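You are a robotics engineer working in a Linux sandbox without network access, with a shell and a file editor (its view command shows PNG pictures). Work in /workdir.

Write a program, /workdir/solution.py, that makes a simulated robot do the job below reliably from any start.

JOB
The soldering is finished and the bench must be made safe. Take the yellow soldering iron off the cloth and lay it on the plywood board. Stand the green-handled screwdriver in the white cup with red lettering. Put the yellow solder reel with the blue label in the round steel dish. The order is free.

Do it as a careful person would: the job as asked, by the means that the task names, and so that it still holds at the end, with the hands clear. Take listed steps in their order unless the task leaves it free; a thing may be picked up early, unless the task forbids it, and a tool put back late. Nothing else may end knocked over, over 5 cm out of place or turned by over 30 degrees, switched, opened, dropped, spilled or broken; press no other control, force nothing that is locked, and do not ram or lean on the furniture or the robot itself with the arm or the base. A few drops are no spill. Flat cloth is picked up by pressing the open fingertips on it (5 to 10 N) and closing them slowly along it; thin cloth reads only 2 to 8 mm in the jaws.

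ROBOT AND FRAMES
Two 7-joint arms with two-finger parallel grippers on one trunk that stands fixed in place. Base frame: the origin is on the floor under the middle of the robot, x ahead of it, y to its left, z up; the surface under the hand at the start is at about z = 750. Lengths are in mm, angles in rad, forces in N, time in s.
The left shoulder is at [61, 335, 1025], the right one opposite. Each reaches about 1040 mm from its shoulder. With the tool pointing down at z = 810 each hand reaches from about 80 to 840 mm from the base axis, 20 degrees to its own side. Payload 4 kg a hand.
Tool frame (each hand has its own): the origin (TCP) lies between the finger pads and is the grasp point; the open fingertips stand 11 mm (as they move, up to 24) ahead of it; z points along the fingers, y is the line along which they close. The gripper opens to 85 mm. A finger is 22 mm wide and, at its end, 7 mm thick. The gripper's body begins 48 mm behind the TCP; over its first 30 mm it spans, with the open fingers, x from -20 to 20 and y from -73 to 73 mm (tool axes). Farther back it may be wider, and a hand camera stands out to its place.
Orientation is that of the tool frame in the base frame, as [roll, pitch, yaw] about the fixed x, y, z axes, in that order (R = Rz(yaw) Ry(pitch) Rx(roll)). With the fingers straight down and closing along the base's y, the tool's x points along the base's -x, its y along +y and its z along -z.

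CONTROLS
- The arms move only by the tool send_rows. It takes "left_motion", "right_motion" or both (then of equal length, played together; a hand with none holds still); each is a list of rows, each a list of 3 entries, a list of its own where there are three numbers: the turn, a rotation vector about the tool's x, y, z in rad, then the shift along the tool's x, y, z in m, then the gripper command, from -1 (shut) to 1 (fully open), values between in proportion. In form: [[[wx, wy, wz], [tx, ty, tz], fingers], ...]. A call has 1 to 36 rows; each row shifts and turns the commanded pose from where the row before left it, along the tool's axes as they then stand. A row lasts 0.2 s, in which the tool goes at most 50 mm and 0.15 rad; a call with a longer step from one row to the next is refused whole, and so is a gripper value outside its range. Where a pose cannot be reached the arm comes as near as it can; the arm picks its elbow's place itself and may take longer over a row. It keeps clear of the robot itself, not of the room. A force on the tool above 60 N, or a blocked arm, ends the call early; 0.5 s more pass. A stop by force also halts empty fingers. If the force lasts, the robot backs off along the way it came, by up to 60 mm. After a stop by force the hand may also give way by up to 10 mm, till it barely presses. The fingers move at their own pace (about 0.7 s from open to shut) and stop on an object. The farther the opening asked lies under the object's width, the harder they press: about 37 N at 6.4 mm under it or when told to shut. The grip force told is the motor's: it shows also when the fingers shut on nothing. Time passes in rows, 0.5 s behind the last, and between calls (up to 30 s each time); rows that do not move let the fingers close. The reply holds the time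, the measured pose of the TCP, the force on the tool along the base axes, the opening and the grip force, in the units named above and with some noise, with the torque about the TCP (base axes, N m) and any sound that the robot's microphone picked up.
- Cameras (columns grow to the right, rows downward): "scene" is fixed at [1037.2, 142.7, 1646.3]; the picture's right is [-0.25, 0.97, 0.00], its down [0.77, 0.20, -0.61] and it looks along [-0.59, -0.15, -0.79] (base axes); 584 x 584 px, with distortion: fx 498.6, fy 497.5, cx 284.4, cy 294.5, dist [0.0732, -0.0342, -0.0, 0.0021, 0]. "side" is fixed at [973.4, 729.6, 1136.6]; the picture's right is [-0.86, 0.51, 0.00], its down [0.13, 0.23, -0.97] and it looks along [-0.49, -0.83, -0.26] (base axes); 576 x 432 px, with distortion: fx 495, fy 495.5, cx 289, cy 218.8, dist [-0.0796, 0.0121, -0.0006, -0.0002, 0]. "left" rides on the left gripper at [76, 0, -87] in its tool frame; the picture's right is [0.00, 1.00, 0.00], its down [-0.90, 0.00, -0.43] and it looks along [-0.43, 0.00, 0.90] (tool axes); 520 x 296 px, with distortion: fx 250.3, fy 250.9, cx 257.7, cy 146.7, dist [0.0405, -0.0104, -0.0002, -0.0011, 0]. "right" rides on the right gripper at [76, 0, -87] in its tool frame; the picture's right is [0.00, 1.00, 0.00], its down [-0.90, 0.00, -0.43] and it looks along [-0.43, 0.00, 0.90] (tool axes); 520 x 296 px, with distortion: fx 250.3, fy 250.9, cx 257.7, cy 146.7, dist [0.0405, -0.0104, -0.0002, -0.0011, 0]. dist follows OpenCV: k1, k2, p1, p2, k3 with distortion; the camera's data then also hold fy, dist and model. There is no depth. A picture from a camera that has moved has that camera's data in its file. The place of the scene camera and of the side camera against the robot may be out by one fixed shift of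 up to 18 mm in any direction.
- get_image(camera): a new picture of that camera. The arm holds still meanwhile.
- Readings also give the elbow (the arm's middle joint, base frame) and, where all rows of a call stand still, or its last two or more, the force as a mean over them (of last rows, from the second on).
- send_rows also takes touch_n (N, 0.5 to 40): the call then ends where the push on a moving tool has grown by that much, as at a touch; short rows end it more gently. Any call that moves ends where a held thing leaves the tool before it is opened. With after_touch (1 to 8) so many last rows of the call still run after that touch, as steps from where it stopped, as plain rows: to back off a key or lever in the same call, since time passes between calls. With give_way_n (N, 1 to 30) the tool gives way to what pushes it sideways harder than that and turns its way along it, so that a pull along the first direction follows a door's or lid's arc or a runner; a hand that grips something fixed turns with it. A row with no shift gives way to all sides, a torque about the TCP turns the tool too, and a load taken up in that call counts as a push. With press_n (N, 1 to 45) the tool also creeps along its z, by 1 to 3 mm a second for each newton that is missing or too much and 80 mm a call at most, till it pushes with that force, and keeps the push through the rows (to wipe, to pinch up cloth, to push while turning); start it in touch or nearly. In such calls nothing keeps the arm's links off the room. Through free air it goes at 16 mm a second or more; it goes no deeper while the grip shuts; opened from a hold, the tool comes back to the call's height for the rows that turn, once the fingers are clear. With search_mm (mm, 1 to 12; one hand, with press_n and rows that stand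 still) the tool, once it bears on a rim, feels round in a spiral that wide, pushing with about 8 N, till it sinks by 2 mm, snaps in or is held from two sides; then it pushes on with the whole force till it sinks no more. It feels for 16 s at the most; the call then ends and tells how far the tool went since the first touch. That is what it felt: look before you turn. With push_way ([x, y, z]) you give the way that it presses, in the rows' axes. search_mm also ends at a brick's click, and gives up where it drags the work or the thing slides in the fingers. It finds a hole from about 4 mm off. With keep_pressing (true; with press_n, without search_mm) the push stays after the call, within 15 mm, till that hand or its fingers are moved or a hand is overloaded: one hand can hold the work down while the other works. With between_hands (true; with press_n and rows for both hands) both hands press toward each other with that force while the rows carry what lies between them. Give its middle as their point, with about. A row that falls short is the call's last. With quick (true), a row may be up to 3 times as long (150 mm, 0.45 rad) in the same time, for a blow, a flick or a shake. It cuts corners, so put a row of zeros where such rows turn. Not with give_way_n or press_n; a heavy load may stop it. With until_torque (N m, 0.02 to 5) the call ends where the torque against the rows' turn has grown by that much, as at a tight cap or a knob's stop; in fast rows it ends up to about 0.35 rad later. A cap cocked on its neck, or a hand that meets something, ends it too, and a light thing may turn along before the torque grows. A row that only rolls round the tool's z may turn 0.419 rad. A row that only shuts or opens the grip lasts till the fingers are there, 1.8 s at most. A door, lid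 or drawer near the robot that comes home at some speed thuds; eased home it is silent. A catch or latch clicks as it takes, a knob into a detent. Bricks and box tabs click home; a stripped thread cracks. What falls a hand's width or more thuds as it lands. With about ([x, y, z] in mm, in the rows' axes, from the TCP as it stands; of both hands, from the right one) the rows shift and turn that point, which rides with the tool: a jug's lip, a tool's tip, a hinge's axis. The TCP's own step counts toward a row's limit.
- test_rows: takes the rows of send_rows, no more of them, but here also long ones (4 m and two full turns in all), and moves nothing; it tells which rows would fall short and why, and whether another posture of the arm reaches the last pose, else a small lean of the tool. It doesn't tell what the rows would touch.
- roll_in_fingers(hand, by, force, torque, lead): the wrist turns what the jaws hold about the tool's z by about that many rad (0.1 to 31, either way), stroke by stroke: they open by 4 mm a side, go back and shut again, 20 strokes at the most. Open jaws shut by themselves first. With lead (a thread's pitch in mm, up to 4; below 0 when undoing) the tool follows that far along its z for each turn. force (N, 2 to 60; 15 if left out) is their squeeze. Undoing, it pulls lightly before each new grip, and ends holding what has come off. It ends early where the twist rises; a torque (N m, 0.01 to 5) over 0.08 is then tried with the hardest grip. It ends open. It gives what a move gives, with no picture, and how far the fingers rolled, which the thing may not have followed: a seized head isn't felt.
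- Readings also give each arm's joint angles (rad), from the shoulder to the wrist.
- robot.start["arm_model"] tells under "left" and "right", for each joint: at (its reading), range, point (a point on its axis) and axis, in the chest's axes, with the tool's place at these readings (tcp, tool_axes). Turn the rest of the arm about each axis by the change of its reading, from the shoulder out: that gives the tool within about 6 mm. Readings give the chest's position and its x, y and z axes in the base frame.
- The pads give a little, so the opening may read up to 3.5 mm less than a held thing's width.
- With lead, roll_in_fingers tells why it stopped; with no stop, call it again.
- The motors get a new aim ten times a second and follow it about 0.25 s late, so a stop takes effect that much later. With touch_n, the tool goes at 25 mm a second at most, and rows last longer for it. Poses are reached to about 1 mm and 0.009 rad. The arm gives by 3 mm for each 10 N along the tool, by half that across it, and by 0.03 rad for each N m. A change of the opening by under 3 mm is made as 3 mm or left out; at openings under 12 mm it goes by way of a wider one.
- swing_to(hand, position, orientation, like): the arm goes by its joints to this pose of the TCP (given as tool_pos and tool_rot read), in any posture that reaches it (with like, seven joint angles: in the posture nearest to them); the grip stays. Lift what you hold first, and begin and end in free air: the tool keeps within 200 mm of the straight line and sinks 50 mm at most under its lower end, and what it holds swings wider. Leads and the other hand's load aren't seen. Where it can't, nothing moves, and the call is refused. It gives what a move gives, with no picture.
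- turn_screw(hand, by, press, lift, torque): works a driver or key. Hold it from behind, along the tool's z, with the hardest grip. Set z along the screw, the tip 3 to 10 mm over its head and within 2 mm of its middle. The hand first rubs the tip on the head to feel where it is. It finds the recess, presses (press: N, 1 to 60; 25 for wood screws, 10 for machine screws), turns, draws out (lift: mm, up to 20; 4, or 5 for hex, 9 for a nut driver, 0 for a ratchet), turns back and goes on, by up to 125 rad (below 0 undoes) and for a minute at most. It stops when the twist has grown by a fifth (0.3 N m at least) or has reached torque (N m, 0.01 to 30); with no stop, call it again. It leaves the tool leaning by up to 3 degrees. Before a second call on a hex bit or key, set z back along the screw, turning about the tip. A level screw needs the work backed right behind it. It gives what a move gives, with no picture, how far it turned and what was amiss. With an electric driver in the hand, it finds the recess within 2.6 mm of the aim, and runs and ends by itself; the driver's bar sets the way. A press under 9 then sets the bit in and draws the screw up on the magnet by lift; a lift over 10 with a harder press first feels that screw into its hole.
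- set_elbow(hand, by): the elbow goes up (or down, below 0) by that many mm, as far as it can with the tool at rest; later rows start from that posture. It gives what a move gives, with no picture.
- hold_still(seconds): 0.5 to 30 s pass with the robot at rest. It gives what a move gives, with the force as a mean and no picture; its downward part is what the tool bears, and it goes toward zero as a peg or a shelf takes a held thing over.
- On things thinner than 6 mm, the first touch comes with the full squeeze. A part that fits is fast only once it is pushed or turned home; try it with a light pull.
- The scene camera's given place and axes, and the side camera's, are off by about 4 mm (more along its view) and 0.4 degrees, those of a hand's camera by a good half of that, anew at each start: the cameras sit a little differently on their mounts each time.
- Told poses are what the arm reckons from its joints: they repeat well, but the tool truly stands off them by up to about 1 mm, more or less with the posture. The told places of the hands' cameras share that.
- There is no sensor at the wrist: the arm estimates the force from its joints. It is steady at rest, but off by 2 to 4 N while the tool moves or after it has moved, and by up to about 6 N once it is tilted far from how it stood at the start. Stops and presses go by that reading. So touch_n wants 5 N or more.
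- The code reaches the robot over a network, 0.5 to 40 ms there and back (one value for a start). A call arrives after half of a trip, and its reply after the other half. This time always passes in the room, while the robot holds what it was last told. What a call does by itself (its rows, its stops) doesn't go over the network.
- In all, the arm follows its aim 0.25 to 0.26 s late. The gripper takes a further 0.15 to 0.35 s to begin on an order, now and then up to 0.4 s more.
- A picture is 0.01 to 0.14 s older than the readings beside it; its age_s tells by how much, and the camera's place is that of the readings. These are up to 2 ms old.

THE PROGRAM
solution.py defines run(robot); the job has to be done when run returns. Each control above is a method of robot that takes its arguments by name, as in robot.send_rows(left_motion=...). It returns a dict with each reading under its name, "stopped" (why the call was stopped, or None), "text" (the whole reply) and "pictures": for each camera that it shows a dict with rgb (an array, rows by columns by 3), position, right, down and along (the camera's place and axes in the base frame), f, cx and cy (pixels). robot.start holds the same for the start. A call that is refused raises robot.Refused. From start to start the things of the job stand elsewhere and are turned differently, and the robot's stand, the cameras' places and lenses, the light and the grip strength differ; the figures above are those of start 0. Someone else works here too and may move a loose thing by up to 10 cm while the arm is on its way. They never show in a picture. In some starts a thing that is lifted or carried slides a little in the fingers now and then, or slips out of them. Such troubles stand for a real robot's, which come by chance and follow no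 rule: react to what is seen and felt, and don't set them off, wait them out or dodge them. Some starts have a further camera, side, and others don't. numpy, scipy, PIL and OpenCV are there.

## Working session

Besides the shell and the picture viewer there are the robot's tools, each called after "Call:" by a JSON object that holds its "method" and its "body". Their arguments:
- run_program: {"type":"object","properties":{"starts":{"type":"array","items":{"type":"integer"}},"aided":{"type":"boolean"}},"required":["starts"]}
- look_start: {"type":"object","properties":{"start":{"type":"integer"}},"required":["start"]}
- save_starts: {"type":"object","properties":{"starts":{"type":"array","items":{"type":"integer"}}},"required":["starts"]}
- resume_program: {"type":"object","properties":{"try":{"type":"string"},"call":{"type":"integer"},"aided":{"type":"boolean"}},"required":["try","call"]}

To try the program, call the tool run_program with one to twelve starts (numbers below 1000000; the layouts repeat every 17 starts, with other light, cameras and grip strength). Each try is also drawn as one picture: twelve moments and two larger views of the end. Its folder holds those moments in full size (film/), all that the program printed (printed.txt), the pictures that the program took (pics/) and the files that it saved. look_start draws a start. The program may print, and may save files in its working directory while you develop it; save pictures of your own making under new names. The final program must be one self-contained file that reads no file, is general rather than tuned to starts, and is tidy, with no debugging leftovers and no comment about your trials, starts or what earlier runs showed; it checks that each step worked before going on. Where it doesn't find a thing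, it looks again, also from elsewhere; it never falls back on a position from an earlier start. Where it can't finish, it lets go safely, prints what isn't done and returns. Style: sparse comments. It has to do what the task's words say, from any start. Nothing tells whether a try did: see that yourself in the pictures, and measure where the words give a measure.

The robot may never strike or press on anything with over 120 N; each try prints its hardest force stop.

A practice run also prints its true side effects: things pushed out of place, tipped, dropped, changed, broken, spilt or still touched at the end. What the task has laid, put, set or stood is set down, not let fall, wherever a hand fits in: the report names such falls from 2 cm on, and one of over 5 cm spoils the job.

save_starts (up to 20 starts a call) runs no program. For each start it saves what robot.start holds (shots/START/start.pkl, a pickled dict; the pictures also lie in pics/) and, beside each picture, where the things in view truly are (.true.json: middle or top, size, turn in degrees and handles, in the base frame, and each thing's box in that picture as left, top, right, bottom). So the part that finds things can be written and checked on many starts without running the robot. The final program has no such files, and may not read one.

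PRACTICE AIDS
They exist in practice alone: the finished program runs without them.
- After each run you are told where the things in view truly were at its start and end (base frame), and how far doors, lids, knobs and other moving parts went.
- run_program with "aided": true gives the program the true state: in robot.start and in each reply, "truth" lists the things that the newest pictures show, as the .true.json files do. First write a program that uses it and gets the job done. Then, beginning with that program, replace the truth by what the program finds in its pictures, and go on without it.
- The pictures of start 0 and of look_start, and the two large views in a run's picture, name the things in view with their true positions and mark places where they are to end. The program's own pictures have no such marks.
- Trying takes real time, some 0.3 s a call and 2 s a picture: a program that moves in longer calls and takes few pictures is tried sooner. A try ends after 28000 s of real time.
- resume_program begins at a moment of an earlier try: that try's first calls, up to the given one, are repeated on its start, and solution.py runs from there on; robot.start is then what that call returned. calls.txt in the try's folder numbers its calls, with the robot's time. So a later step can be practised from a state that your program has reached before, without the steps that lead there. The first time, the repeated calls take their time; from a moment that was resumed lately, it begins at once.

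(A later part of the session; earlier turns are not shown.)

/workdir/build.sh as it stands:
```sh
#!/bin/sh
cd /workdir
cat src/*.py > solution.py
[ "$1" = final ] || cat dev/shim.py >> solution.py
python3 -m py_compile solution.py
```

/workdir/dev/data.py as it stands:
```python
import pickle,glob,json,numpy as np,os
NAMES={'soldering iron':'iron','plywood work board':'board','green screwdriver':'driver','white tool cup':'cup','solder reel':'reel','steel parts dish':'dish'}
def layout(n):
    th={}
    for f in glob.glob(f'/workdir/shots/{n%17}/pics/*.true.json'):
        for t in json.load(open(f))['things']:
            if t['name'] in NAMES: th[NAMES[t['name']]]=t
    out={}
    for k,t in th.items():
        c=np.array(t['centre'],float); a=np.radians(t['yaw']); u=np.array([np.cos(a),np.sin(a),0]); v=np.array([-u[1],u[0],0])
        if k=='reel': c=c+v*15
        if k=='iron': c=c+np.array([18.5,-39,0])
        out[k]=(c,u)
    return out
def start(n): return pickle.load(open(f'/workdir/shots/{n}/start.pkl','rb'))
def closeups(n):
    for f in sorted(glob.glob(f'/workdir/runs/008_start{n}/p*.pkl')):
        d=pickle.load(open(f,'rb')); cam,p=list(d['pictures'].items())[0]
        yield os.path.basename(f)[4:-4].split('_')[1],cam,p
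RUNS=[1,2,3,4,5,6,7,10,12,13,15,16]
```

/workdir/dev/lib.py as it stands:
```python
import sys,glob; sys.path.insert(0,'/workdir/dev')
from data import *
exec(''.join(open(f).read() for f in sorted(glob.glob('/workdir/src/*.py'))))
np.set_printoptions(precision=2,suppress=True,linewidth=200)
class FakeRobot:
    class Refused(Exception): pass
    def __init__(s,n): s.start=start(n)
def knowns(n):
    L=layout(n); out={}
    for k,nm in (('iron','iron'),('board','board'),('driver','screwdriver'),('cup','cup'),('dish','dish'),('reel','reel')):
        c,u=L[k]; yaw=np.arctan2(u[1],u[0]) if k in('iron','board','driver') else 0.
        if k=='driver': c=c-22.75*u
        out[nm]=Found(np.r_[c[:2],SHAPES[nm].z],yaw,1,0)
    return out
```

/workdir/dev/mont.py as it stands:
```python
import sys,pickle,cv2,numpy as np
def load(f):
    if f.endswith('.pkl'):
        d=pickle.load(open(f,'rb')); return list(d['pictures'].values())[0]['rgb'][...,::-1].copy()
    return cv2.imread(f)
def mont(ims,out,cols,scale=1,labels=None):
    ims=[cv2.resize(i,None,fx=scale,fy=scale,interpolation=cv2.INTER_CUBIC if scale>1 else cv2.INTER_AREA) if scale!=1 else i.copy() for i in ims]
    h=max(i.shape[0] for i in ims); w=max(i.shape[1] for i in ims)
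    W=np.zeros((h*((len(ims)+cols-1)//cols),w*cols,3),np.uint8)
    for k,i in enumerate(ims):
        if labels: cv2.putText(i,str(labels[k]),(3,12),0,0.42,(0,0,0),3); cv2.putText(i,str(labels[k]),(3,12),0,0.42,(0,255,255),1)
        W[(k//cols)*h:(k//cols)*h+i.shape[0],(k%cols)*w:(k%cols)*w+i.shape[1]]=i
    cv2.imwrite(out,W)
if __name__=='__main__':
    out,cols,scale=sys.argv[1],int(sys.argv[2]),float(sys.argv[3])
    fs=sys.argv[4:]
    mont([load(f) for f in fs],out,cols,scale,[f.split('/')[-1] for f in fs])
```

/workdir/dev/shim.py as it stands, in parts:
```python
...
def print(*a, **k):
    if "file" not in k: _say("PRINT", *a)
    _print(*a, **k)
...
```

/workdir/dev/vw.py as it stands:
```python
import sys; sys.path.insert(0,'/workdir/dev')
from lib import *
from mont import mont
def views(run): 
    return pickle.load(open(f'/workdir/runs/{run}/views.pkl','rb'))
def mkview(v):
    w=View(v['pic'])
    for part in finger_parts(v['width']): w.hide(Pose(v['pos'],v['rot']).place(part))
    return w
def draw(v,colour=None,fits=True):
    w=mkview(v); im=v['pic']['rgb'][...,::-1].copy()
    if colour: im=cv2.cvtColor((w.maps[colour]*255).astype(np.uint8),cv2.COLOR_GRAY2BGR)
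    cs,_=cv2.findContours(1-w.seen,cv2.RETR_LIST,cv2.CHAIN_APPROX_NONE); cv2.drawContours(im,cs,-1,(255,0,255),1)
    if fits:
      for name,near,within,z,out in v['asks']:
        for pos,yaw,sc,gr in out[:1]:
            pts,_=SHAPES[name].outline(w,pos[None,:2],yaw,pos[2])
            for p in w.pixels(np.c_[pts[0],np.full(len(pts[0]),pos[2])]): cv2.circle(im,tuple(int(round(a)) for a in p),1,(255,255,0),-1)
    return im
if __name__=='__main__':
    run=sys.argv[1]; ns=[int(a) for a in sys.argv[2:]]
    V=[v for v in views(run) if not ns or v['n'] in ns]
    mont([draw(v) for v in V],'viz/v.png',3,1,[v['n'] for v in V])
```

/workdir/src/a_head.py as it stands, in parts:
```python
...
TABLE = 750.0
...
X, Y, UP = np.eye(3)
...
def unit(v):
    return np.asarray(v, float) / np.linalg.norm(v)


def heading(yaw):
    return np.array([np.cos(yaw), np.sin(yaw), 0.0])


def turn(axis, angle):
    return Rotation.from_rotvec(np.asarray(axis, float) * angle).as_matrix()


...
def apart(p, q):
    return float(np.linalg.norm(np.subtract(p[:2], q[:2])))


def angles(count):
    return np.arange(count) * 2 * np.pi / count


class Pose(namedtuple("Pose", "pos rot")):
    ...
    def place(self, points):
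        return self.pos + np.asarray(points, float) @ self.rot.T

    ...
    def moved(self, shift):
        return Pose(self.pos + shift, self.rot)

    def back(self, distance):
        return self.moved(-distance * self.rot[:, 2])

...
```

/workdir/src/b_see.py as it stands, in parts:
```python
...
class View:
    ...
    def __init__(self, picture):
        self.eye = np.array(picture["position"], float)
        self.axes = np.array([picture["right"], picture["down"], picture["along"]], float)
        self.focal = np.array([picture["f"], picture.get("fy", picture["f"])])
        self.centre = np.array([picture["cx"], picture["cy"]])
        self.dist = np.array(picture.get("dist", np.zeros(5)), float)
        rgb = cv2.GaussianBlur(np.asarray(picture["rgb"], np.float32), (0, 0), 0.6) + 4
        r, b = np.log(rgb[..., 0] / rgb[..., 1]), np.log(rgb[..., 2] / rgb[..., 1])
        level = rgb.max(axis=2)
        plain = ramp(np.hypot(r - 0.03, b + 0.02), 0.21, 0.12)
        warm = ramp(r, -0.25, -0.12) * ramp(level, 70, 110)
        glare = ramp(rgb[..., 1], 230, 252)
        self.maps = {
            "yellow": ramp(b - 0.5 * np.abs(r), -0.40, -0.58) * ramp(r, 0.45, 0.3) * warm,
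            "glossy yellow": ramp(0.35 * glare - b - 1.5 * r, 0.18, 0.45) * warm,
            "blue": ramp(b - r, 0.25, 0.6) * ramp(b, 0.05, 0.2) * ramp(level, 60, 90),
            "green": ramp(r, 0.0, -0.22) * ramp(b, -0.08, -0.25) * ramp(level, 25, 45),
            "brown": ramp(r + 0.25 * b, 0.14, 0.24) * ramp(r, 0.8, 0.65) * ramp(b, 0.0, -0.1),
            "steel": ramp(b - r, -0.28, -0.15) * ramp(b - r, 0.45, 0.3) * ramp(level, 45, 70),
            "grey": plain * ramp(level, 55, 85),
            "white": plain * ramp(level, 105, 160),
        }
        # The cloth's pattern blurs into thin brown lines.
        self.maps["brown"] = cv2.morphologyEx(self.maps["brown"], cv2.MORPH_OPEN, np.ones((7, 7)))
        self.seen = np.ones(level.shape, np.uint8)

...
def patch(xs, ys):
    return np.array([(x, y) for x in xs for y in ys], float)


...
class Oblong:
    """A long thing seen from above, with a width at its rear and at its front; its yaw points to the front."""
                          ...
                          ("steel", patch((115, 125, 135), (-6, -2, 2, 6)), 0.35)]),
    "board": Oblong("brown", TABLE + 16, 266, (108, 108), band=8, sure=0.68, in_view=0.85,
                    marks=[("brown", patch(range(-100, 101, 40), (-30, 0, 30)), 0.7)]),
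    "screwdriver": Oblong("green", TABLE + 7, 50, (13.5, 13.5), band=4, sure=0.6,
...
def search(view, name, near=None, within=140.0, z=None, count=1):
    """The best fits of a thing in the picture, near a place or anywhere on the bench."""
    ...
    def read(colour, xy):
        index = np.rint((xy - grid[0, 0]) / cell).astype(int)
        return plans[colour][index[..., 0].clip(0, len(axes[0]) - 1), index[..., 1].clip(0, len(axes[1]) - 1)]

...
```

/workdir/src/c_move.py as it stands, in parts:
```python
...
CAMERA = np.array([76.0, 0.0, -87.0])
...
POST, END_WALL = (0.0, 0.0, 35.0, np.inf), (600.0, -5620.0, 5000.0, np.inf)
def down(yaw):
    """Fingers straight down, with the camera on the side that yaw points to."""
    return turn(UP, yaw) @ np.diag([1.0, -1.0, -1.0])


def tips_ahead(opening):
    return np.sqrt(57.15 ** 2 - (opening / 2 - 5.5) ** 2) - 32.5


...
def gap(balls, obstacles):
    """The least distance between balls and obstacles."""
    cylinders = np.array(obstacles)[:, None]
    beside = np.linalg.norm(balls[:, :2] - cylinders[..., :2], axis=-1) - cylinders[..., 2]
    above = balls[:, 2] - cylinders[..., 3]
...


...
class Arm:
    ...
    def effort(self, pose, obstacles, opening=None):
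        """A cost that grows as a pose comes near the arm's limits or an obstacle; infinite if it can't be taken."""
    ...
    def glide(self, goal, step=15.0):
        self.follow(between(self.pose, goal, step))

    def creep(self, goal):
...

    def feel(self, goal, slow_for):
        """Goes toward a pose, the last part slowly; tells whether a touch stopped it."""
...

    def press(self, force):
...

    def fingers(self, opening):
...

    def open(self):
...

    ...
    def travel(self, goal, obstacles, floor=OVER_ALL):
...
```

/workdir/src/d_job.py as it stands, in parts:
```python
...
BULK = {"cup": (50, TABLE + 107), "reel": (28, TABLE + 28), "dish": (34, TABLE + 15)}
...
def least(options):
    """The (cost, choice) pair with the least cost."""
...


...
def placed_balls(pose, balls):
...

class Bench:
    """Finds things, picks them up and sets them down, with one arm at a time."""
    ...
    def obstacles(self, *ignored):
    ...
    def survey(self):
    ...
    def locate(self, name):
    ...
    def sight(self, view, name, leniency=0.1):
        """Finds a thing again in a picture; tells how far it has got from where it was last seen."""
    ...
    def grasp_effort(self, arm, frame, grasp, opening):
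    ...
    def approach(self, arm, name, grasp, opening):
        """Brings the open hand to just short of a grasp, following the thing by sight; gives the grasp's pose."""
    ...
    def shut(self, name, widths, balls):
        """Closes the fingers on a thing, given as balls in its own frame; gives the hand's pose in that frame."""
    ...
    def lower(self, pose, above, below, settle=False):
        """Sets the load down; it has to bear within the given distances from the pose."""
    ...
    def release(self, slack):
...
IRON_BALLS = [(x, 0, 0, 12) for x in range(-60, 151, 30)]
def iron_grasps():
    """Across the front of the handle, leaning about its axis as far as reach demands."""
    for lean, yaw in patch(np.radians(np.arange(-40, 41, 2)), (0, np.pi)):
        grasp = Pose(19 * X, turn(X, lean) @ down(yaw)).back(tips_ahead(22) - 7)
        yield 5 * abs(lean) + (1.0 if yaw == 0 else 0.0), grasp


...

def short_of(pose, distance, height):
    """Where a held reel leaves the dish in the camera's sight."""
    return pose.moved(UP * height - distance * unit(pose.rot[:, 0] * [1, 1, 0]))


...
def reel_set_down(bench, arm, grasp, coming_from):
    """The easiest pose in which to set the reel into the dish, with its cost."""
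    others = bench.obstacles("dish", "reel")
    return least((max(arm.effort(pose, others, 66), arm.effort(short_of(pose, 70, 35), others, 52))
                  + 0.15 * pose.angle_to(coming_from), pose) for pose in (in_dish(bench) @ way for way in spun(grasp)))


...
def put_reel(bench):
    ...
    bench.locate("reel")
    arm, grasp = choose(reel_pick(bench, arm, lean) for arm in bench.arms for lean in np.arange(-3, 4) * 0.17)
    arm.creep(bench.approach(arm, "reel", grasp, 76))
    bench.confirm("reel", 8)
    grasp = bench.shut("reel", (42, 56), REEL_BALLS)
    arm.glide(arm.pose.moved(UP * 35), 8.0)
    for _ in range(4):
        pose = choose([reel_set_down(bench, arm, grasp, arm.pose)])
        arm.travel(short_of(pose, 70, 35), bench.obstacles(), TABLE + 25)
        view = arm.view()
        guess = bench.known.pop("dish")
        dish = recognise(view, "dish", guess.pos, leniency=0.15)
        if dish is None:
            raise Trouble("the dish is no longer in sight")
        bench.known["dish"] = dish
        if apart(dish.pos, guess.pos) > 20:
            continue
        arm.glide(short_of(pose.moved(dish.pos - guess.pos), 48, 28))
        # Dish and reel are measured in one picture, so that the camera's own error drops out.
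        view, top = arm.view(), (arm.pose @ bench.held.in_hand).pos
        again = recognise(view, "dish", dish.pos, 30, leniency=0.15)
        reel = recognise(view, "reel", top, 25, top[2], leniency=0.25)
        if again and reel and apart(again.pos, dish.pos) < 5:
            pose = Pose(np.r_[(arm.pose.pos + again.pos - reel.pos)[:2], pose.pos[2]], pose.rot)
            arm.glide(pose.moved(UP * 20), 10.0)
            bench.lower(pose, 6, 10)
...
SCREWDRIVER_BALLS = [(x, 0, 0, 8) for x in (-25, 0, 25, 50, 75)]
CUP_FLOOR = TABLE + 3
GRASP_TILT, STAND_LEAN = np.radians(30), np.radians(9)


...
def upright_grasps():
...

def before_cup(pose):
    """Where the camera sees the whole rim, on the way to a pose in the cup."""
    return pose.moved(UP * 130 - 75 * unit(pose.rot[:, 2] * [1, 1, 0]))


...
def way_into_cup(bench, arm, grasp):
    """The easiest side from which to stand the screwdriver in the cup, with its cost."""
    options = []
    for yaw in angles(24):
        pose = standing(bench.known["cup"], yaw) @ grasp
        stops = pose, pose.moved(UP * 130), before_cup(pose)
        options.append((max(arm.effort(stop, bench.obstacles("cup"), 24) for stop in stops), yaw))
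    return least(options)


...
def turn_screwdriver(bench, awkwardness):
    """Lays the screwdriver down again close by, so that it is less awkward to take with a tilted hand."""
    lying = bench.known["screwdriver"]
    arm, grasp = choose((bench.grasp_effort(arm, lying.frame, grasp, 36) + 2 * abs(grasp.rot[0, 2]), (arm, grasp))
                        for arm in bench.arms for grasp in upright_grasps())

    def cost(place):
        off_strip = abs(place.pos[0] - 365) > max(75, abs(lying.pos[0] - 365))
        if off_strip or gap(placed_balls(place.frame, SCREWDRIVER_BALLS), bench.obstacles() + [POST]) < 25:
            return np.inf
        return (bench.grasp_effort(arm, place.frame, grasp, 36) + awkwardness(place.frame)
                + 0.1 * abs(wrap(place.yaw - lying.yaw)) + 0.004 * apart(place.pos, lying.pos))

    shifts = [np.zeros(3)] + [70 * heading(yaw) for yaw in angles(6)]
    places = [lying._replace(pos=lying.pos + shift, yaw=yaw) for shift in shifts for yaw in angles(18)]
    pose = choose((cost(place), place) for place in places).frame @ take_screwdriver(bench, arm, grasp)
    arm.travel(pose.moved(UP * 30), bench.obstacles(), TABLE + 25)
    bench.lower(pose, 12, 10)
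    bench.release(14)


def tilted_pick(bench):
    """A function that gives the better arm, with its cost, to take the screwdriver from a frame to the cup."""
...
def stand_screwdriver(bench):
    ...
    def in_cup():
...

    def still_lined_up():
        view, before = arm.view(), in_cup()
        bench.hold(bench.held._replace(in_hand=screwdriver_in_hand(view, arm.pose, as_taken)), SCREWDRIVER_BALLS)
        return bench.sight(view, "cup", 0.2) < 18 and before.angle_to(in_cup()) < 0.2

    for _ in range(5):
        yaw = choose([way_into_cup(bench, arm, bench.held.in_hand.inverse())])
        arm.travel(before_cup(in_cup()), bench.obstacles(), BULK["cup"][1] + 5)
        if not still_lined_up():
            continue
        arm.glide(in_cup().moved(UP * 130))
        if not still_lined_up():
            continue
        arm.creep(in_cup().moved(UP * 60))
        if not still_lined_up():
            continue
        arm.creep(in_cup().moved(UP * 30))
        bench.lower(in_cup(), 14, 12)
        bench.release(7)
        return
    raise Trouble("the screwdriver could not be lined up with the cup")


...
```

View /workdir/viz/v.png

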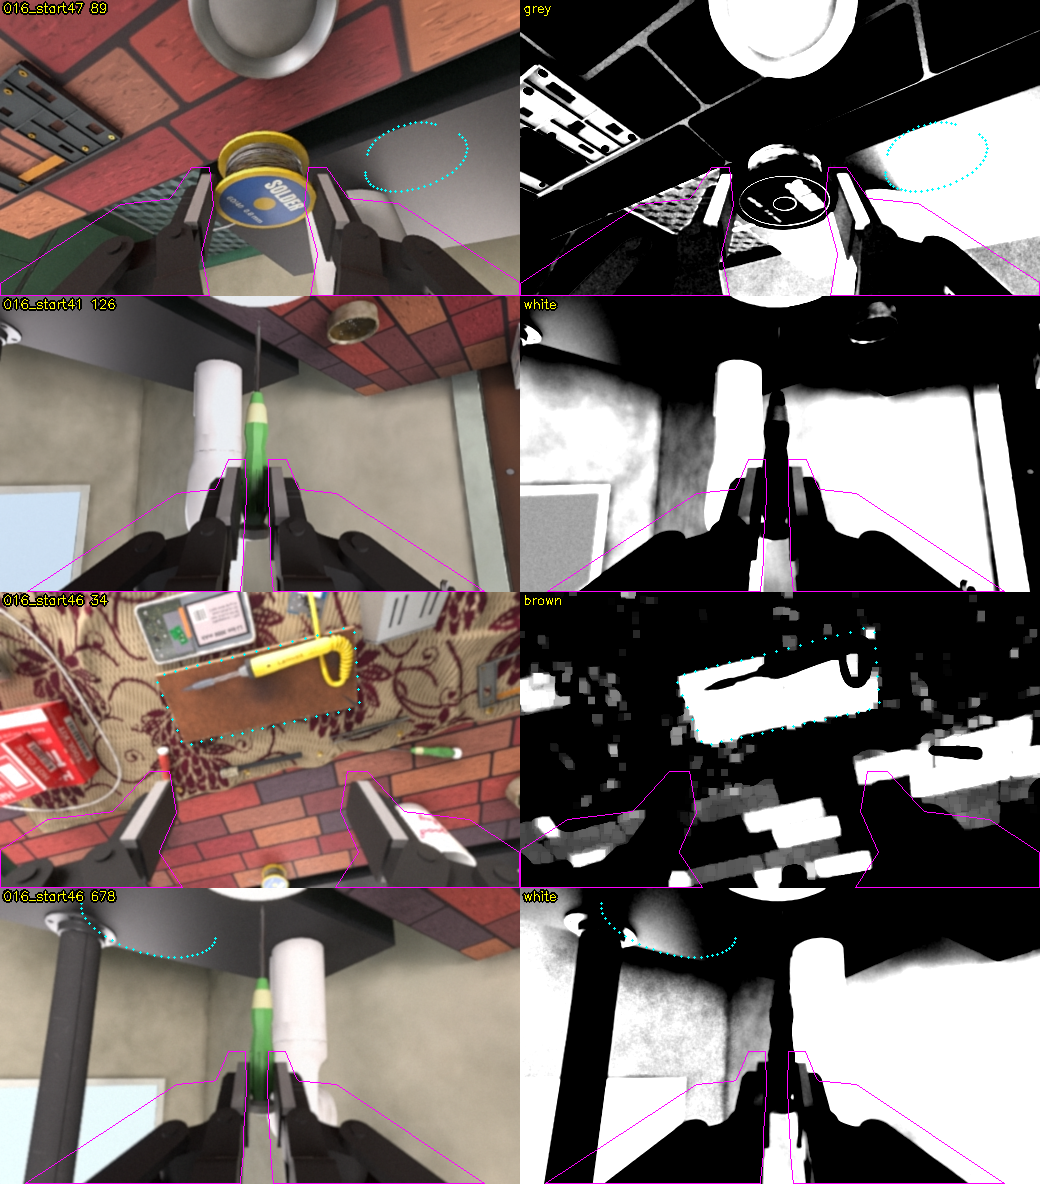

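```bash
cd /workdir && ls runs/016_start46/film | head -30; grep -n "TRUE iron" runs/014_start7/log.txt runs/011_start7/log.txt runs/014_start12/log.txt runs/014_start16/log.txt | cut -c1-140; cat > solution.py <<'E'
import numpy as np, pickle, cv2
def run(robot):
    for c in ("scene","left"):
        r=robot.get_image(camera=c); cv2.imwrite(f"x_{c}.png", r["pictures"][c]["rgb"][...,::-1])
    print([(t['name'],np.round(t['centre'],1).tolist(),t['yaw'],t['tilt']) for t in r['truth'] if t['name'] in('soldering iron','plywood work board')])
E
```

```text
00_0s.png
01_53s.png
02_97s.png
03_157s.png
04_254s.png
05_388s.png
06_549s.png
07_644s.png
08_766s.png
09_939s.png
10_1145s.png
11_1352s.png
runs/014_start7/log.txt:4:  22.1 #3 TRUE iron[804, 115, 762]@90t1 board[644, 30, 761]@90t7 screwdriver[283, -217, 756]@-150t2 cup[391, -113,
runs/014_start7/log.txt:38:  68.2 #27 TRUE iron[646, 114, 822]@90t4
runs/014_start7/log.txt:48:  82.8 #34 TRUE iron[613, 100, 774]@91t7
runs/014_start7/log.txt:66: 104.6 #48 TRUE iron[614, 100, 774]@91t6 board[644, 30, 761]@90t6
runs/014_start7/log.txt:74: 115.2 #56 TRUE iron[646, 100, 816]@91t7 board[644, 30, 761]@91t7
runs/014_start7/log.txt:84: 128.9 #63 TRUE iron[647, 26, 778]@92t7
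runs/011_start7/log.txt:4:  22.1 #3 TRUE iron[804, 115, 762]@90t1 board[644, 30, 761]@90t7 screwdriver[283, -217, 756]@-150t2 cup[391, -113,
runs/011_start7/log.txt:48:  86.0 #34 TRUE iron[656, 26, 763]@88t5 board[577, 38, 754]@76t0
runs/011_start7/log.txt:91: 156.2 #68 TRUE iron[656, 25, 763]@90t6
runs/011_start7/log.txt:107: 174.5 #80 TRUE iron[656, 25, 763]@90t5
runs/011_start7/log.txt:179: 268.5 #134 TRUE iron[585, 38, 771]@81t1
runs/014_start12/log.txt:4:  22.1 #3 TRUE iron[804, 165, 762]@90t1 board[644, 80, 761]@90t7 screwdriver[456, -134, 756]@70t2 cup[310, -101, 
runs/014_start12/log.txt:39:  65.5 #28 TRUE iron[647, 164, 817]@92t6
runs/014_start12/log.txt:49:  80.0 #35 TRUE iron[645, 75, 778]@92t7
runs/014_start16/log.txt:4:  21.6 #3 TRUE iron[804, 115, 762]@90t1 board[644, 30, 761]@90t7 screwdriver[266, 25, 756]@-37t2 cup[403, -89, 80
runs/014_start16/log.txt:43:  73.2 #32 TRUE iron[645, 110, 821]@91t1
runs/014_start16/log.txt:53:  88.5 #39 TRUE iron[640, 13, 777]@90t7
```

Call:
{"method": "resume_program", "body": {"try": "016_start46", "call": 26, "aided": true}}

```text
start 46: the program ran to its end; ended at 69 s after 2 calls; force stops 0; side effects: iron is still touched; picture: runs/017_start46/film.png
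truly, at the start (base frame, mm): soldering iron middle [804.0, 165.0, 762.0], turned 90.0 degrees; plywood work board middle [644.0, 80.0, 761.0], turned 90.0 degrees; green screwdriver middle [456.0, -134.0, 756.0], turned 70.0 degrees; white tool cup middle [310.0, -101.0, 803.0], turned -117.0 degrees; solder reel middle [249.0, 176.0, 763.0], turned 138.0 degrees; steel parts dish middle [429.0, 361.0, 757.0], turned 131.0 degrees; steel tweezers middle [514.0, -60.0, 754.0], turned 93.0 degrees; tweezers leg middle [520.0, -70.0, 754.0], turned to -0.0 degrees (shut 0.0, open 5.0); pale phone mid-frame middle [540.0, -280.0, 753.0], turned 95.0 degrees; flux tin middle [330.0, -300.0, 760.0], turned 90.0 degrees; black board brush middle [505.0, 115.0, 758.0], turned 87.0 degrees; iron stand middle [733.0, -103.0, 792.0], turned 90.0 degrees; brass wool middle [739.0, -103.0, 764.0], turned 90.0 degrees
truly, at the end (base frame, mm): soldering iron middle [641.0, 156.0, 816.0], turned 95.0 degrees; plywood work board middle [624.0, 81.0, 760.0], turned 86.0 degrees; green screwdriver middle [456.0, -134.0, 756.0], turned 70.0 degrees; white tool cup middle [310.0, -101.0, 803.0], turned -117.0 degrees; solder reel middle [249.0, 176.0, 763.0], turned 138.0 degrees; steel parts dish middle [429.0, 361.0, 757.0], turned 131.0 degrees; small green sensor board middle [722.0, 162.0, 757.0], turned 100.0 degrees; opened white phone middle [728.0, 134.0, 753.0], turned 86.0 degrees; phone battery middle [726.0, 106.0, 754.0], turned 88.0 degrees; black board brush middle [505.0, 115.0, 758.0], turned 87.0 degrees; red screwdriver middle [525.0, 275.0, 756.0], turned 160.0 degrees; blue main board middle [735.0, -20.0, 751.0], turned 62.0 degrees; black antenna board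 middle [809.0, -19.0, 751.0], turned 93.0 degrees; iron stand middle [733.0, -103.0, 792.0], turned 90.0 degrees; tweezers leg middle [520.0, -70.0, 754.0], turned to -0.0 degrees (shut 0.0, open 5.0); steel tweezers middle [514.0, -60.0, 754.0], turned 93.0 degrees
truly, parts that move: tweezers leg turns from 0 (shut) to 5 (open) degrees: -0 at the start, -0 to -0 on the way, -0 at the end
[('soldering iron', [641.0, 156.0, 816.0], 95.0, 22), ('plywood work board', [624.0, 81.0, 760.0], 86.0, 5)]
```

```bash
cd /workdir && python3 - <<'E'
import cv2,numpy as np,glob
s=cv2.imread('runs/017_start46/x_scene.png'); l=cv2.imread('runs/017_start46/x_left.png')
f=cv2.imread(sorted(glob.glob('runs/017_start46/film/*'))[-1]); print(f.shape)
W=np.zeros((420,1500,3),np.uint8)
W[:,:480]=cv2.resize(s[250:530,130:450],(480,420)); W[:296,480:1000]=l
f=cv2.resize(f,(500,int(500*f.shape[0]/f.shape[1]))); W[:min(420,f.shape[0]),1000:]=f[:420]
cv2.imwrite('viz/v.png',W)
E
```

```text
(400, 640, 3)
```

View /workdir/viz/v.png

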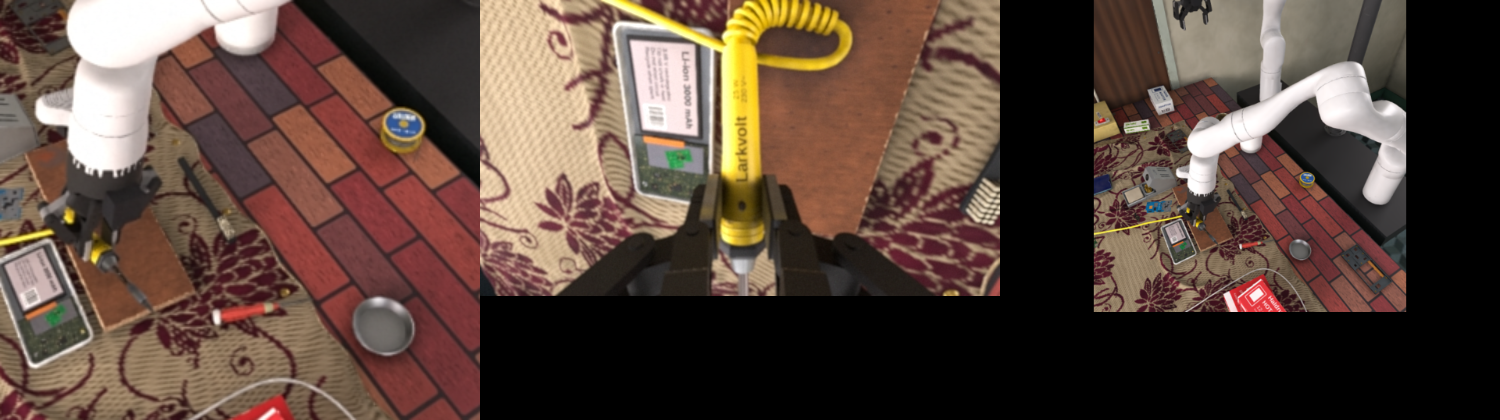

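```bash
cd /workdir && cat src/*.py > solution.py && cat >> solution.py <<'E'
def run(robot):
    bench=Bench(robot); bench.survey(); arm=bench.arms[0]; ims=[]
    def snap():
        r=robot.get_image(camera='left'); ims.append(cv2.resize(r['pictures']['left']['rgb'][:,110:410,::-1],None,fx=.8,fy=.8))
        return [(np.round(t['centre']).tolist(),t['yaw'],t['tilt']) for t in r['truth'] if t['name']=='soldering iron']
    for x in (19,4,-10):
        iron=bench.locate('iron')
        grasp=Pose(x * X, turn(X, -0.21) @ down(np.pi)).back(tips_ahead(22) - 7)
        if not np.isfinite(bench.grasp_effort(arm,iron.frame,grasp,42)): grasp=Pose(x * X, turn(X, 0.21) @ down(np.pi)).back(tips_ahead(22) - 7)
        pose=bench.approach(arm,'iron',grasp,42); arm.feel(pose.back(-16),34); arm.press(10); arm.fingers(27); arm.press(10)
        bench.shut('iron',(15,27),IRON_BALLS); p0=arm.pose
        arm.glide(arm.pose.back(45),8); print(x,'w',arm.width,'held',snap())
        w=arm.width; arm.load=None
        arm.fingers(w+0.5); robot.hold_still(seconds=2); print('  loose',arm.width,snap())
        arm.fingers(0); arm.feel(p0.back(-3),20); bench.release(12)
    cv2.imwrite('x.png',np.vstack([np.hstack(ims[0::2]),np.hstack(ims[1::2])]))
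E
```

```text
(no output)
```

Call:
{"method": "run_program", "body": {"starts": [5], "aided": true}}

```text
start 5: the program ran to its end; ended at 148 s after 73 calls; force stops 0; side effects: soldering iron was let fall 3 cm into its place; picture: runs/018_start5/film.png
truly, at the start (base frame, mm): soldering iron middle [804.0, 165.0, 762.0], turned 90.0 degrees; plywood work board middle [644.0, 80.0, 761.0], turned 90.0 degrees; green screwdriver middle [344.0, 174.0, 756.0], turned 106.0 degrees; white tool cup middle [272.0, -30.0, 803.0], turned 117.0 degrees; solder reel middle [283.0, 293.0, 763.0], turned 34.0 degrees; steel parts dish middle [394.0, 393.0, 757.0], turned -32.0 degrees; steel tweezers middle [514.0, -60.0, 754.0], turned 93.0 degrees; tweezers leg middle [520.0, -70.0, 754.0], turned to -0.0 degrees (shut 0.0, open 5.0); black board brush middle [505.0, 115.0, 758.0], turned 87.0 degrees; red glue box middle [625.0, 460.0, 810.0], turned 95.0 degrees; red screwdriver middle [525.0, 275.0, 756.0], turned 160.0 degrees; dark phone mid-frame middle [300.0, 500.0, 753.0], turned 90.0 degrees; red tool kit box middle [640.0, 452.0, 771.0], turned 84.0 degrees; flux tin middle [330.0, -300.0, 760.0], turned 90.0 degrees
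truly, at the end (base frame, mm): soldering iron middle [794.0, 163.0, 762.0], turned 98.0 degrees; plywood work board middle [644.0, 80.0, 761.0], turned 90.0 degrees; green screwdriver middle [344.0, 174.0, 756.0], turned 106.0 degrees; white tool cup middle [272.0, -30.0, 803.0], turned 117.0 degrees; solder reel middle [283.0, 293.0, 763.0], turned 34.0 degrees; steel parts dish middle [394.0, 393.0, 757.0], turned -32.0 degrees; phone battery middle [726.0, 106.0, 754.0], turned 88.0 degrees; opened white phone middle [728.0, 134.0, 753.0], turned 86.0 degrees; small green sensor board middle [722.0, 162.0, 757.0], turned 100.0 degrees; black antenna board middle [809.0, -19.0, 751.0], turned 93.0 degrees; blue main board middle [735.0, -20.0, 751.0], turned 62.0 degrees; charging board middle [952.0, 0.0, 751.0], turned 90.0 degrees; tip sponge middle [789.0, -103.0, 760.0]; brass wool middle [739.0, -103.0, 764.0], turned 90.0 degrees; iron stand middle [733.0, -103.0, 792.0], turned 90.0 degrees; small cable plug middle [841.0, 383.0, 790.0], turned -42.0 degrees
truly, parts that move: tweezers leg turns from 0 (shut) to 5 (open) degrees: -0 at the start, -0 to -0 on the way, -0 at the end; near board screw turns from 0 (shut) to 360 (open) degrees: 0 at the start, 0 to 0 on the way, 0 at the end; far board screw turns from 0 (shut) to 360 (open) degrees: 0 at the start, 0 to 0 on the way, 0 at the end
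19 w 22.2 held [([796.0, 166.0, 798.0], 90.0, 1)]
  loose 23.0 [([796.0, 165.0, 762.0], 96.0, 1)]
4 w 21.4 held [([786.0, 165.0, 798.0], 96.0, 1)]
  loose 22.2 [([798.0, 165.0, 762.0], 94.0, 1)]
-10 w 20.7 held [([793.0, 167.0, 798.0], 93.0, 1)]
  loose 20.7 [([794.0, 163.0, 762.0], 98.0, 1)]
```

View /workdir/runs/018_start5/x.png

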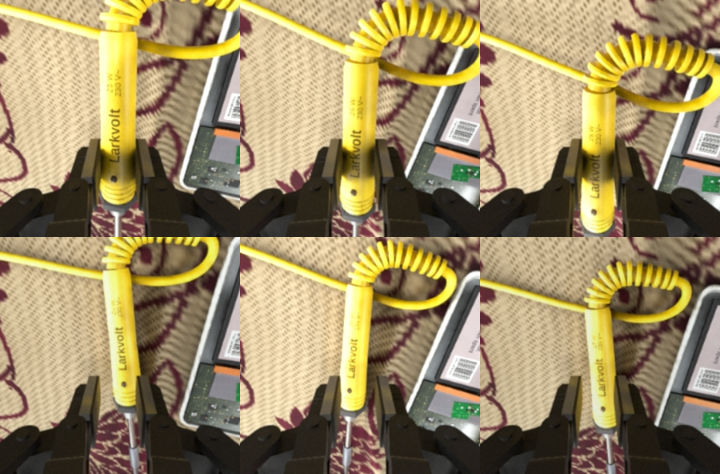

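```bash
cd /workdir && python3 - <<'E'
def sub(p,a,b):
    s=open(p).read(); assert s.count(a)==1,(p,a,s.count(a)); open(p,'w').write(s.replace(a,b))
sub('src/b_see.py','''        # The cloth's pattern blurs into thin brown lines.
        self.maps["brown"] = cv2.morphologyEx(self.maps["brown"], cv2.MORPH_OPEN, np.ones((7, 7)))
''','''        # Wood is brown or covered by the iron, and wider than the brown lines of the cloth's pattern.
        self.maps["wood"] = cv2.morphologyEx(np.maximum(self.maps["brown"], self.maps["glossy yellow"]),
                                             cv2.MORPH_OPEN, np.ones((7, 7)))
''')
sub('src/b_see.py','"board": Oblong("brown"','"board": Oblong("wood"')
sub('src/b_see.py','marks=[("brown", patch(range(-100, 101, 40), (-30, 0, 30)), 0.7)]','marks=[("brown", patch(range(-100, 101, 40), (-30, 0, 30)), 0.6)]')
d='src/d_job.py'
sub(d,'''"""Across the front of the handle, leaning about its axis as far as reach demands."""''','''"""Across the middle of the handle, leaning about its axis as far as reach demands."""''')
sub(d,'Pose(19 * X, turn(X, lean) @ down(yaw))','Pose(-3 * X, turn(X, lean) @ down(yaw))')
sub(d,'''def short_of(pose, distance, height):
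    """Where a held reel leaves the dish in the camera's sight."""
    return pose.moved(UP * height - distance * unit(pose.rot[:, 0] * [1, 1, 0]))
''','''def short_of(dish, pose, height, slant):
    """Above a pose and to its side, so that the camera sees the dish past the held reel, along a slant."""
    raised, ray = pose.moved(UP * height), pose.rot @ [-slant, 0, 1]
    eye = raised.place(CAMERA)
    return raised.moved(dish.pos - eye - ray * (dish.pos[2] - eye[2]) / ray[2])
''')
sub(d,'''    others = bench.obstacles("dish", "reel")
    return least((max(arm.effort(pose, others, 66), arm.effort(short_of(pose, 70, 35), others, 52))
''','''    dish, others = bench.known["dish"], bench.obstacles("dish", "reel")
    return least((max(arm.effort(pose, others, 66), arm.effort(short_of(dish, pose, 35, 0.11), others, 52))
''')
sub(d,'arm.travel(short_of(pose, 70, 35), bench','arm.travel(short_of(bench.known["dish"], pose, 35, 0.11), bench')
sub(d,'arm.glide(short_of(pose.moved(dish.pos - guess.pos), 48, 28))','arm.glide(short_of(dish, pose, 28, 0.2))')
sub(d,'''def before_cup(pose):
    """Where the camera sees the whole rim, on the way to a pose in the cup."""
    return pose.moved(UP * 130 - 75 * unit(pose.rot[:, 2] * [1, 1, 0]))
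''','''def before_cup(pose, height, distance):
    """A stop on the way to a pose in the cup, from which the camera sees the rim."""
    return pose.moved(UP * height - distance * unit(pose.rot[:, 2] * [1, 1, 0]))
''')
sub(d,'stops = pose, pose.moved(UP * 130), before_cup(pose)','stops = [pose] + [before_cup(pose, *stop) for stop in CUP_STOPS]')
sub(d,'''CUP_FLOOR = TABLE + 3
''','''CUP_FLOOR = TABLE + 3
CUP_STOPS = [(130, 85), (117, 38), (60, 0)]
''')
sub(d,'''        arm.travel(before_cup(in_cup()), bench.obstacles(), BULK["cup"][1] + 5)
        if not still_lined_up():
            continue
        arm.glide(in_cup().moved(UP * 130))
        if not still_lined_up():
            continue
        arm.creep(in_cup().moved(UP * 60))
        if not still_lined_up():
            continue
        arm.creep(in_cup().moved(UP * 30))
        bench.lower(in_cup(), 14, 12)
        bench.release(7)
        return
''','''        for move, stop in zip((come_over, arm.glide, arm.creep), CUP_STOPS):
            move(before_cup(in_cup(), *stop))
            if not still_lined_up():
                break
        else:
            arm.creep(in_cup().moved(UP * 30))
            bench.lower(in_cup(), 14, 12)
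            bench.release(7)
            return
''')
sub(d,'''    def still_lined_up():
''','''    def come_over(pose):
        arm.travel(pose, bench.obstacles(), BULK["cup"][1] + 5)

    def still_lined_up():
''')
E
cat > dev/feas_turn.py <<'E'
import sys; sys.path.insert(0,'/workdir/dev')
from lib import *
for n in range(17):
    b=Bench(FakeRobot(n)); K=knowns(n); K['reel']=K['reel']._replace(pos=np.r_[K['dish'].pos[:2],776]); b.known.update(K)
    pick=tilted_pick(b); lying=K['screwdriver']; c0,a0=pick(lying.frame)
    if c0<1.2: print(n,'direct',round(c0,2),a0.side); continue
    cu,(arm,grasp)=least((b.grasp_effort(arm, lying.frame, grasp, 36) + 2 * abs(grasp.rot[0, 2]), (arm, grasp)) for arm in b.arms for grasp in upright_grasps())
    out=[]
    for R in (0,70,110):
        opts=[]
        for sh in ([np.zeros(3)] if R==0 else [R*heading(y) for y in angles(8)]):
            for yaw in angles(18):
                p=lying._replace(pos=lying.pos+sh,yaw=yaw)
                if abs(p.pos[0]-365)>max(75,abs(lying.pos[0]-365)) or gap(placed_balls(p.frame,SCREWDRIVER_BALLS),b.obstacles()+[POST])<25: continue
                e=b.grasp_effort(arm,p.frame,grasp,36); k,a=pick(p.frame)
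                if np.isfinite(e+k): opts.append((e+k,f'{e:.1f}+{k:.1f}{a.side[0]}@{p.pos[0]:.0f},{p.pos[1]:.0f},{np.degrees(yaw):.0f}'))
        out.append(least(opts)[1])
    print(n,round(c0,2),'upright',arm.side,round(cu,2),out)
E
./build.sh; python3 dev/feas_turn.py
```

```text
0 direct 0.7 right
1 inf upright right 0.38 ['0.4+0.6r@237,26,160', '0.1+0.4r@287,76,140', '0.1+0.3r@315,104,140']
2 inf upright right 0.18 ['0.2+0.5r@262,64,160', '0.0+0.4r@262,134,160', '0.1+0.2r@262,174,140']
3 inf upright left 0.38 ['0.0+0.7r@338,-85,300', '0.0+0.2l@408,-85,240', '0.1+0.1l@416,-163,240']
4 inf upright right 0.74 ['0.8+1.2r@358,-50,160', '0.0+0.5r@358,20,340', '0.0+0.3r@436,28,320']
5 direct 0.52 right
6 inf upright right 0.0 ['0.1+0.2r@395,156,340', '0.0+0.1r@395,226,140', '0.1+0.1r@395,266,140']
7 inf upright left 0.54 ['0.6+1.6l@303,-206,320', '0.0+0.3l@303,-276,200', '0.1+0.0l@303,-316,220']
8 direct 1.16 right
9 direct 0.11 left
10 direct 0.78 right
11 1.45 upright right 0.02 ['0.0+0.3r@372,73,140', '0.0+0.2r@422,122,140', '0.0+0.2r@372,183,140']
12 1.94 upright left 0.11 ['0.0+0.2l@448,-155,220', '0.0+0.1l@448,-225,220', '0.1+0.3l@448,-45,240']
13 inf upright right 0.22 ['0.6+0.7r@268,112,180', '0.0+0.2r@268,182,140', '0.0+0.2r@346,190,140']
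14 direct 0.63 right
15 direct 0.72 left
16 inf upright right 0.31 ['0.3+0.7r@248,39,180', '0.1+0.4r@248,109,160', '0.0+0.3r@248,149,160']
```

```bash
cd /workdir && sed -i 's/\[70 \* heading(yaw) for yaw in angles(6)\]/[70 * heading(yaw) for yaw in angles(8)]/' src/d_job.py && ./build.sh && python3 - <<'E'
import sys,time; sys.path.insert(0,'dev')
from vw import *
out=[]
for f in sorted(glob.glob('runs/01[0-6]*/views.pkl')):
    r=f.split('/')[1]; n=int(r.split('start')[1]); b=knowns(n)['board']; k=0
    for v in views(r):
        near=[a[1] for a in v['asks'] if a[0]=='board' and a[1] is not None]
        if near and v['width']>80:
            true=apart(near[0],b.pos)<80
            k+=1
            if k>4 and true or k>14: continue
            fs=search(mkview(v),'board',near[0])
            if fs: out.append((true,round(fs[0].score,2),round(fs[0].grow,1),round(apart(fs[0].pos,b.pos)),r,v['n']))
print(sorted([o[1:] for o in out if o[0]])[:6]); print(sorted([o[1:] for o in out if not o[0]])[-5:]); print(sorted(o[3] for o in out if o[0])[-12:])
E
```

```text
[(0.73, 1.1, 4, '011_start6', 41), (0.82, 1.9, 0, '011_start6', 18), (0.84, -1.1, 2, '014_start7', 36), (0.85, -0.8, 3, '014_start16', 39), (0.87, -2.1, 25, '016_start46', 36), (0.87, -1.6, 3, '014_start8', 35)]
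[(0.57, -3.4, 351, '016_start47', 44), (0.6, -3.4, 377, '016_start47', 30), (0.67, -5.2, 372, '016_start46', 55), (0.69, 0.6, 4, '014_start15', 55), (0.74, -3.4, 375, '016_start47', 24)]
[5, 5, 5, 5, 6, 6, 7, 25, 26, 62, 63, 63]
```

Call:
{"method": "run_program", "body": {"starts": [46,47,41], "aided": true}}

```text
start 46: the program ran to its end; ended at 369 s after 198 calls; force stops 0; side effects: none; picture: runs/019_start46/film.png
truly, at the start (base frame, mm): soldering iron middle [804.0, 165.0, 762.0], turned 90.0 degrees; plywood work board middle [644.0, 80.0, 761.0], turned 90.0 degrees; green screwdriver middle [456.0, -134.0, 756.0], turned 70.0 degrees; white tool cup middle [310.0, -101.0, 803.0], turned -117.0 degrees; solder reel middle [249.0, 176.0, 763.0], turned 138.0 degrees; steel parts dish middle [429.0, 361.0, 757.0], turned 131.0 degrees; steel tweezers middle [514.0, -60.0, 754.0], turned 93.0 degrees; tweezers leg middle [520.0, -70.0, 754.0], turned to -0.0 degrees (shut 0.0, open 5.0); pale phone mid-frame middle [540.0, -280.0, 753.0], turned 95.0 degrees; flux tin middle [330.0, -300.0, 760.0], turned 90.0 degrees; black board brush middle [505.0, 115.0, 758.0], turned 87.0 degrees; iron stand middle [733.0, -103.0, 792.0], turned 90.0 degrees; brass wool middle [739.0, -103.0, 764.0], turned 90.0 degrees
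truly, at the end (base frame, mm): soldering iron middle [640.0, 68.0, 777.0], turned 89.0 degrees; plywood work board middle [644.0, 80.0, 761.0], turned 90.0 degrees; green screwdriver middle [285.0, -118.0, 808.0], turned 33.0 degrees; white tool cup middle [307.0, -105.0, 803.0], turned -116.0 degrees; solder reel middle [446.0, 362.0, 768.0], turned 82.0 degrees; steel parts dish middle [431.0, 364.0, 757.0], turned 130.0 degrees; dark phone mid-frame middle [300.0, 500.0, 753.0], turned 90.0 degrees; white adaptor box middle [515.0, -550.0, 780.0], turned 86.0 degrees; flux tin middle [330.0, -300.0, 760.0], turned 90.0 degrees; red glue box middle [625.0, 460.0, 810.0], turned 95.0 degrees
truly, parts that move: tweezers leg turns from 0 (shut) to 5 (open) degrees: -0 at the start, -0 to -0 on the way, -0 at the end
put_reel: it slipped out of the fingers
stand_screwdriver: it slipped out of the fingers
stand_screwdriver: it slipped out of the fingers
All three things are in their places.

start 47: the program ran to its end; ended at 288 s after 150 calls; force stops 0; side effects: none; picture: runs/019_start47/film.png
truly, at the start (base frame, mm): soldering iron middle [804.0, 165.0, 762.0], turned 90.0 degrees; plywood work board middle [644.0, 80.0, 761.0], turned 90.0 degrees; green screwdriver middle [255.0, 131.0, 756.0], turned 124.0 degrees; white tool cup middle [259.0, -21.0, 803.0], turned -117.0 degrees; solder reel middle [448.0, 517.0, 763.0], turned 168.0 degrees; steel parts dish middle [291.0, 307.0, 757.0], turned -24.0 degrees; red glue box middle [625.0, 460.0, 810.0], turned 95.0 degrees; dark phone mid-frame middle [300.0, 500.0, 753.0], turned 90.0 degrees; red tool kit box middle [640.0, 452.0, 771.0], turned 84.0 degrees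; red screwdriver middle [525.0, 275.0, 756.0], turned 160.0 degrees; white usb cable middle [674.0, 490.0, 754.0]; steel tweezers middle [514.0, -60.0, 754.0], turned 93.0 degrees; tweezers leg middle [520.0, -70.0, 754.0], turned to -0.0 degrees (shut 0.0, open 5.0); black board brush middle [505.0, 115.0, 758.0], turned 87.0 degrees
truly, at the end (base frame, mm): soldering iron middle [637.0, 70.0, 777.0], turned 95.0 degrees; plywood work board middle [644.0, 80.0, 761.0], turned 90.0 degrees; green screwdriver middle [291.0, -61.0, 807.0], turned -33.0 degrees; white tool cup middle [304.0, -74.0, 803.0], turned -118.0 degrees; solder reel middle [292.0, 322.0, 768.0], turned 168.0 degrees; steel parts dish middle [289.0, 307.0, 757.0], turned -24.0 degrees; dark phone mid-frame middle [300.0, 500.0, 753.0], turned 90.0 degrees; white adaptor box middle [515.0, -550.0, 780.0], turned 86.0 degrees; flux tin middle [330.0, -300.0, 760.0], turned 90.0 degrees; red glue box middle [625.0, 460.0, 810.0], turned 95.0 degrees
truly, parts that move: tweezers leg turns from 0 (shut) to 5 (open) degrees: -0 at the start, -0 to -0 on the way, -0 at the end; speaker plus key slides from 0 (shut) to 1 (open) mm: -0 at the start, -0 to -0 on the way, -0 at the end; speaker minus key slides from 0 (shut) to 1 (open) mm: -0 at the start, -0 to -0 on the way, -0 at the end; speaker power key slides from 0 (shut) to 1 (open) mm: -0 at the start, -0 to -0 on the way, -0 at the end; counter drawer slides from 0 (shut) to 250 (open) mm: 0 at the start, 0 to 0 on the way, 0 at the end; red main switch turns from -12 (shut) to 12 (open) degrees: 12 at the start, 12 to 12 on the way, 12 at the end; right socket switch turns from -12 (shut) to 12 (open) degrees: -12 at the start, -12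 to -12 on the way, -12 at the end; left socket switch turns from -12 (shut) to 12 (open) degrees: -12 at the start, -12 to -12 on the way, -12 at the end
All three things are in their places.

start 41: the program ran to its end; ended at 239 s after 123 calls; force stops 0; side effects: none; picture: runs/019_start41/film.png
truly, at the start (base frame, mm): soldering iron middle [804.0, 115.0, 762.0], turned 90.0 degrees; plywood work board middle [644.0, 30.0, 761.0], turned 90.0 degrees; green screwdriver middle [283.0, -216.0, 756.0], turned -150.0 degrees; white tool cup middle [391.0, -113.0, 803.0], turned 90.0 degrees; solder reel middle [372.0, 243.0, 763.0], turned -126.0 degrees; steel parts dish middle [355.0, 141.0, 757.0], turned -172.0 degrees; steel tweezers middle [514.0, -110.0, 754.0], turned 93.0 degrees; tweezers leg middle [520.0, -120.0, 754.0], turned to -0.0 degrees (shut 0.0, open 5.0); flux tin middle [330.0, -350.0, 760.0], turned 90.0 degrees; pale phone mid-frame middle [540.0, -330.0, 753.0], turned 95.0 degrees; black board brush middle [505.0, 65.0, 758.0], turned 87.0 degrees; red screwdriver middle [525.0, 225.0, 756.0], turned 160.0 degrees; iron stand middle [733.0, -153.0, 792.0], turned 90.0 degrees; brass wool middle [739.0, -153.0, 764.0], turned 90.0 degrees; red glue box middle [625.0, 410.0, 810.0], turned 95.0 degrees; blue main board middle [735.0, -70.0, 751.0], turned 62.0 degrees
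truly, at the end (base frame, mm): soldering iron middle [643.0, 27.0, 778.0], turned 90.0 degrees; plywood work board middle [644.0, 30.0, 761.0], turned 90.0 degrees; green screwdriver middle [369.0, -133.0, 809.0], turned 19.0 degrees; white tool cup middle [391.0, -113.0, 803.0], turned 90.0 degrees; solder reel middle [342.0, 149.0, 768.0], turned -128.0 degrees; steel parts dish middle [354.0, 140.0, 757.0], turned -172.0 degrees; dark phone mid-frame middle [300.0, 450.0, 753.0], turned 90.0 degrees; flux tin middle [330.0, -350.0, 760.0], turned 90.0 degrees; white adaptor box middle [515.0, -600.0, 780.0], turned 86.0 degrees; red glue box middle [625.0, 410.0, 810.0], turned 95.0 degrees; pale phone mid-frame middle [540.0, -330.0, 753.0], turned 95.0 degrees
truly, parts that move: tweezers leg turns from 0 (shut) to 5 (open) degrees: -0 at the start, -0 to -0 on the way, -0 at the end
put_reel: the reel has moved
All three things are in their places.
```

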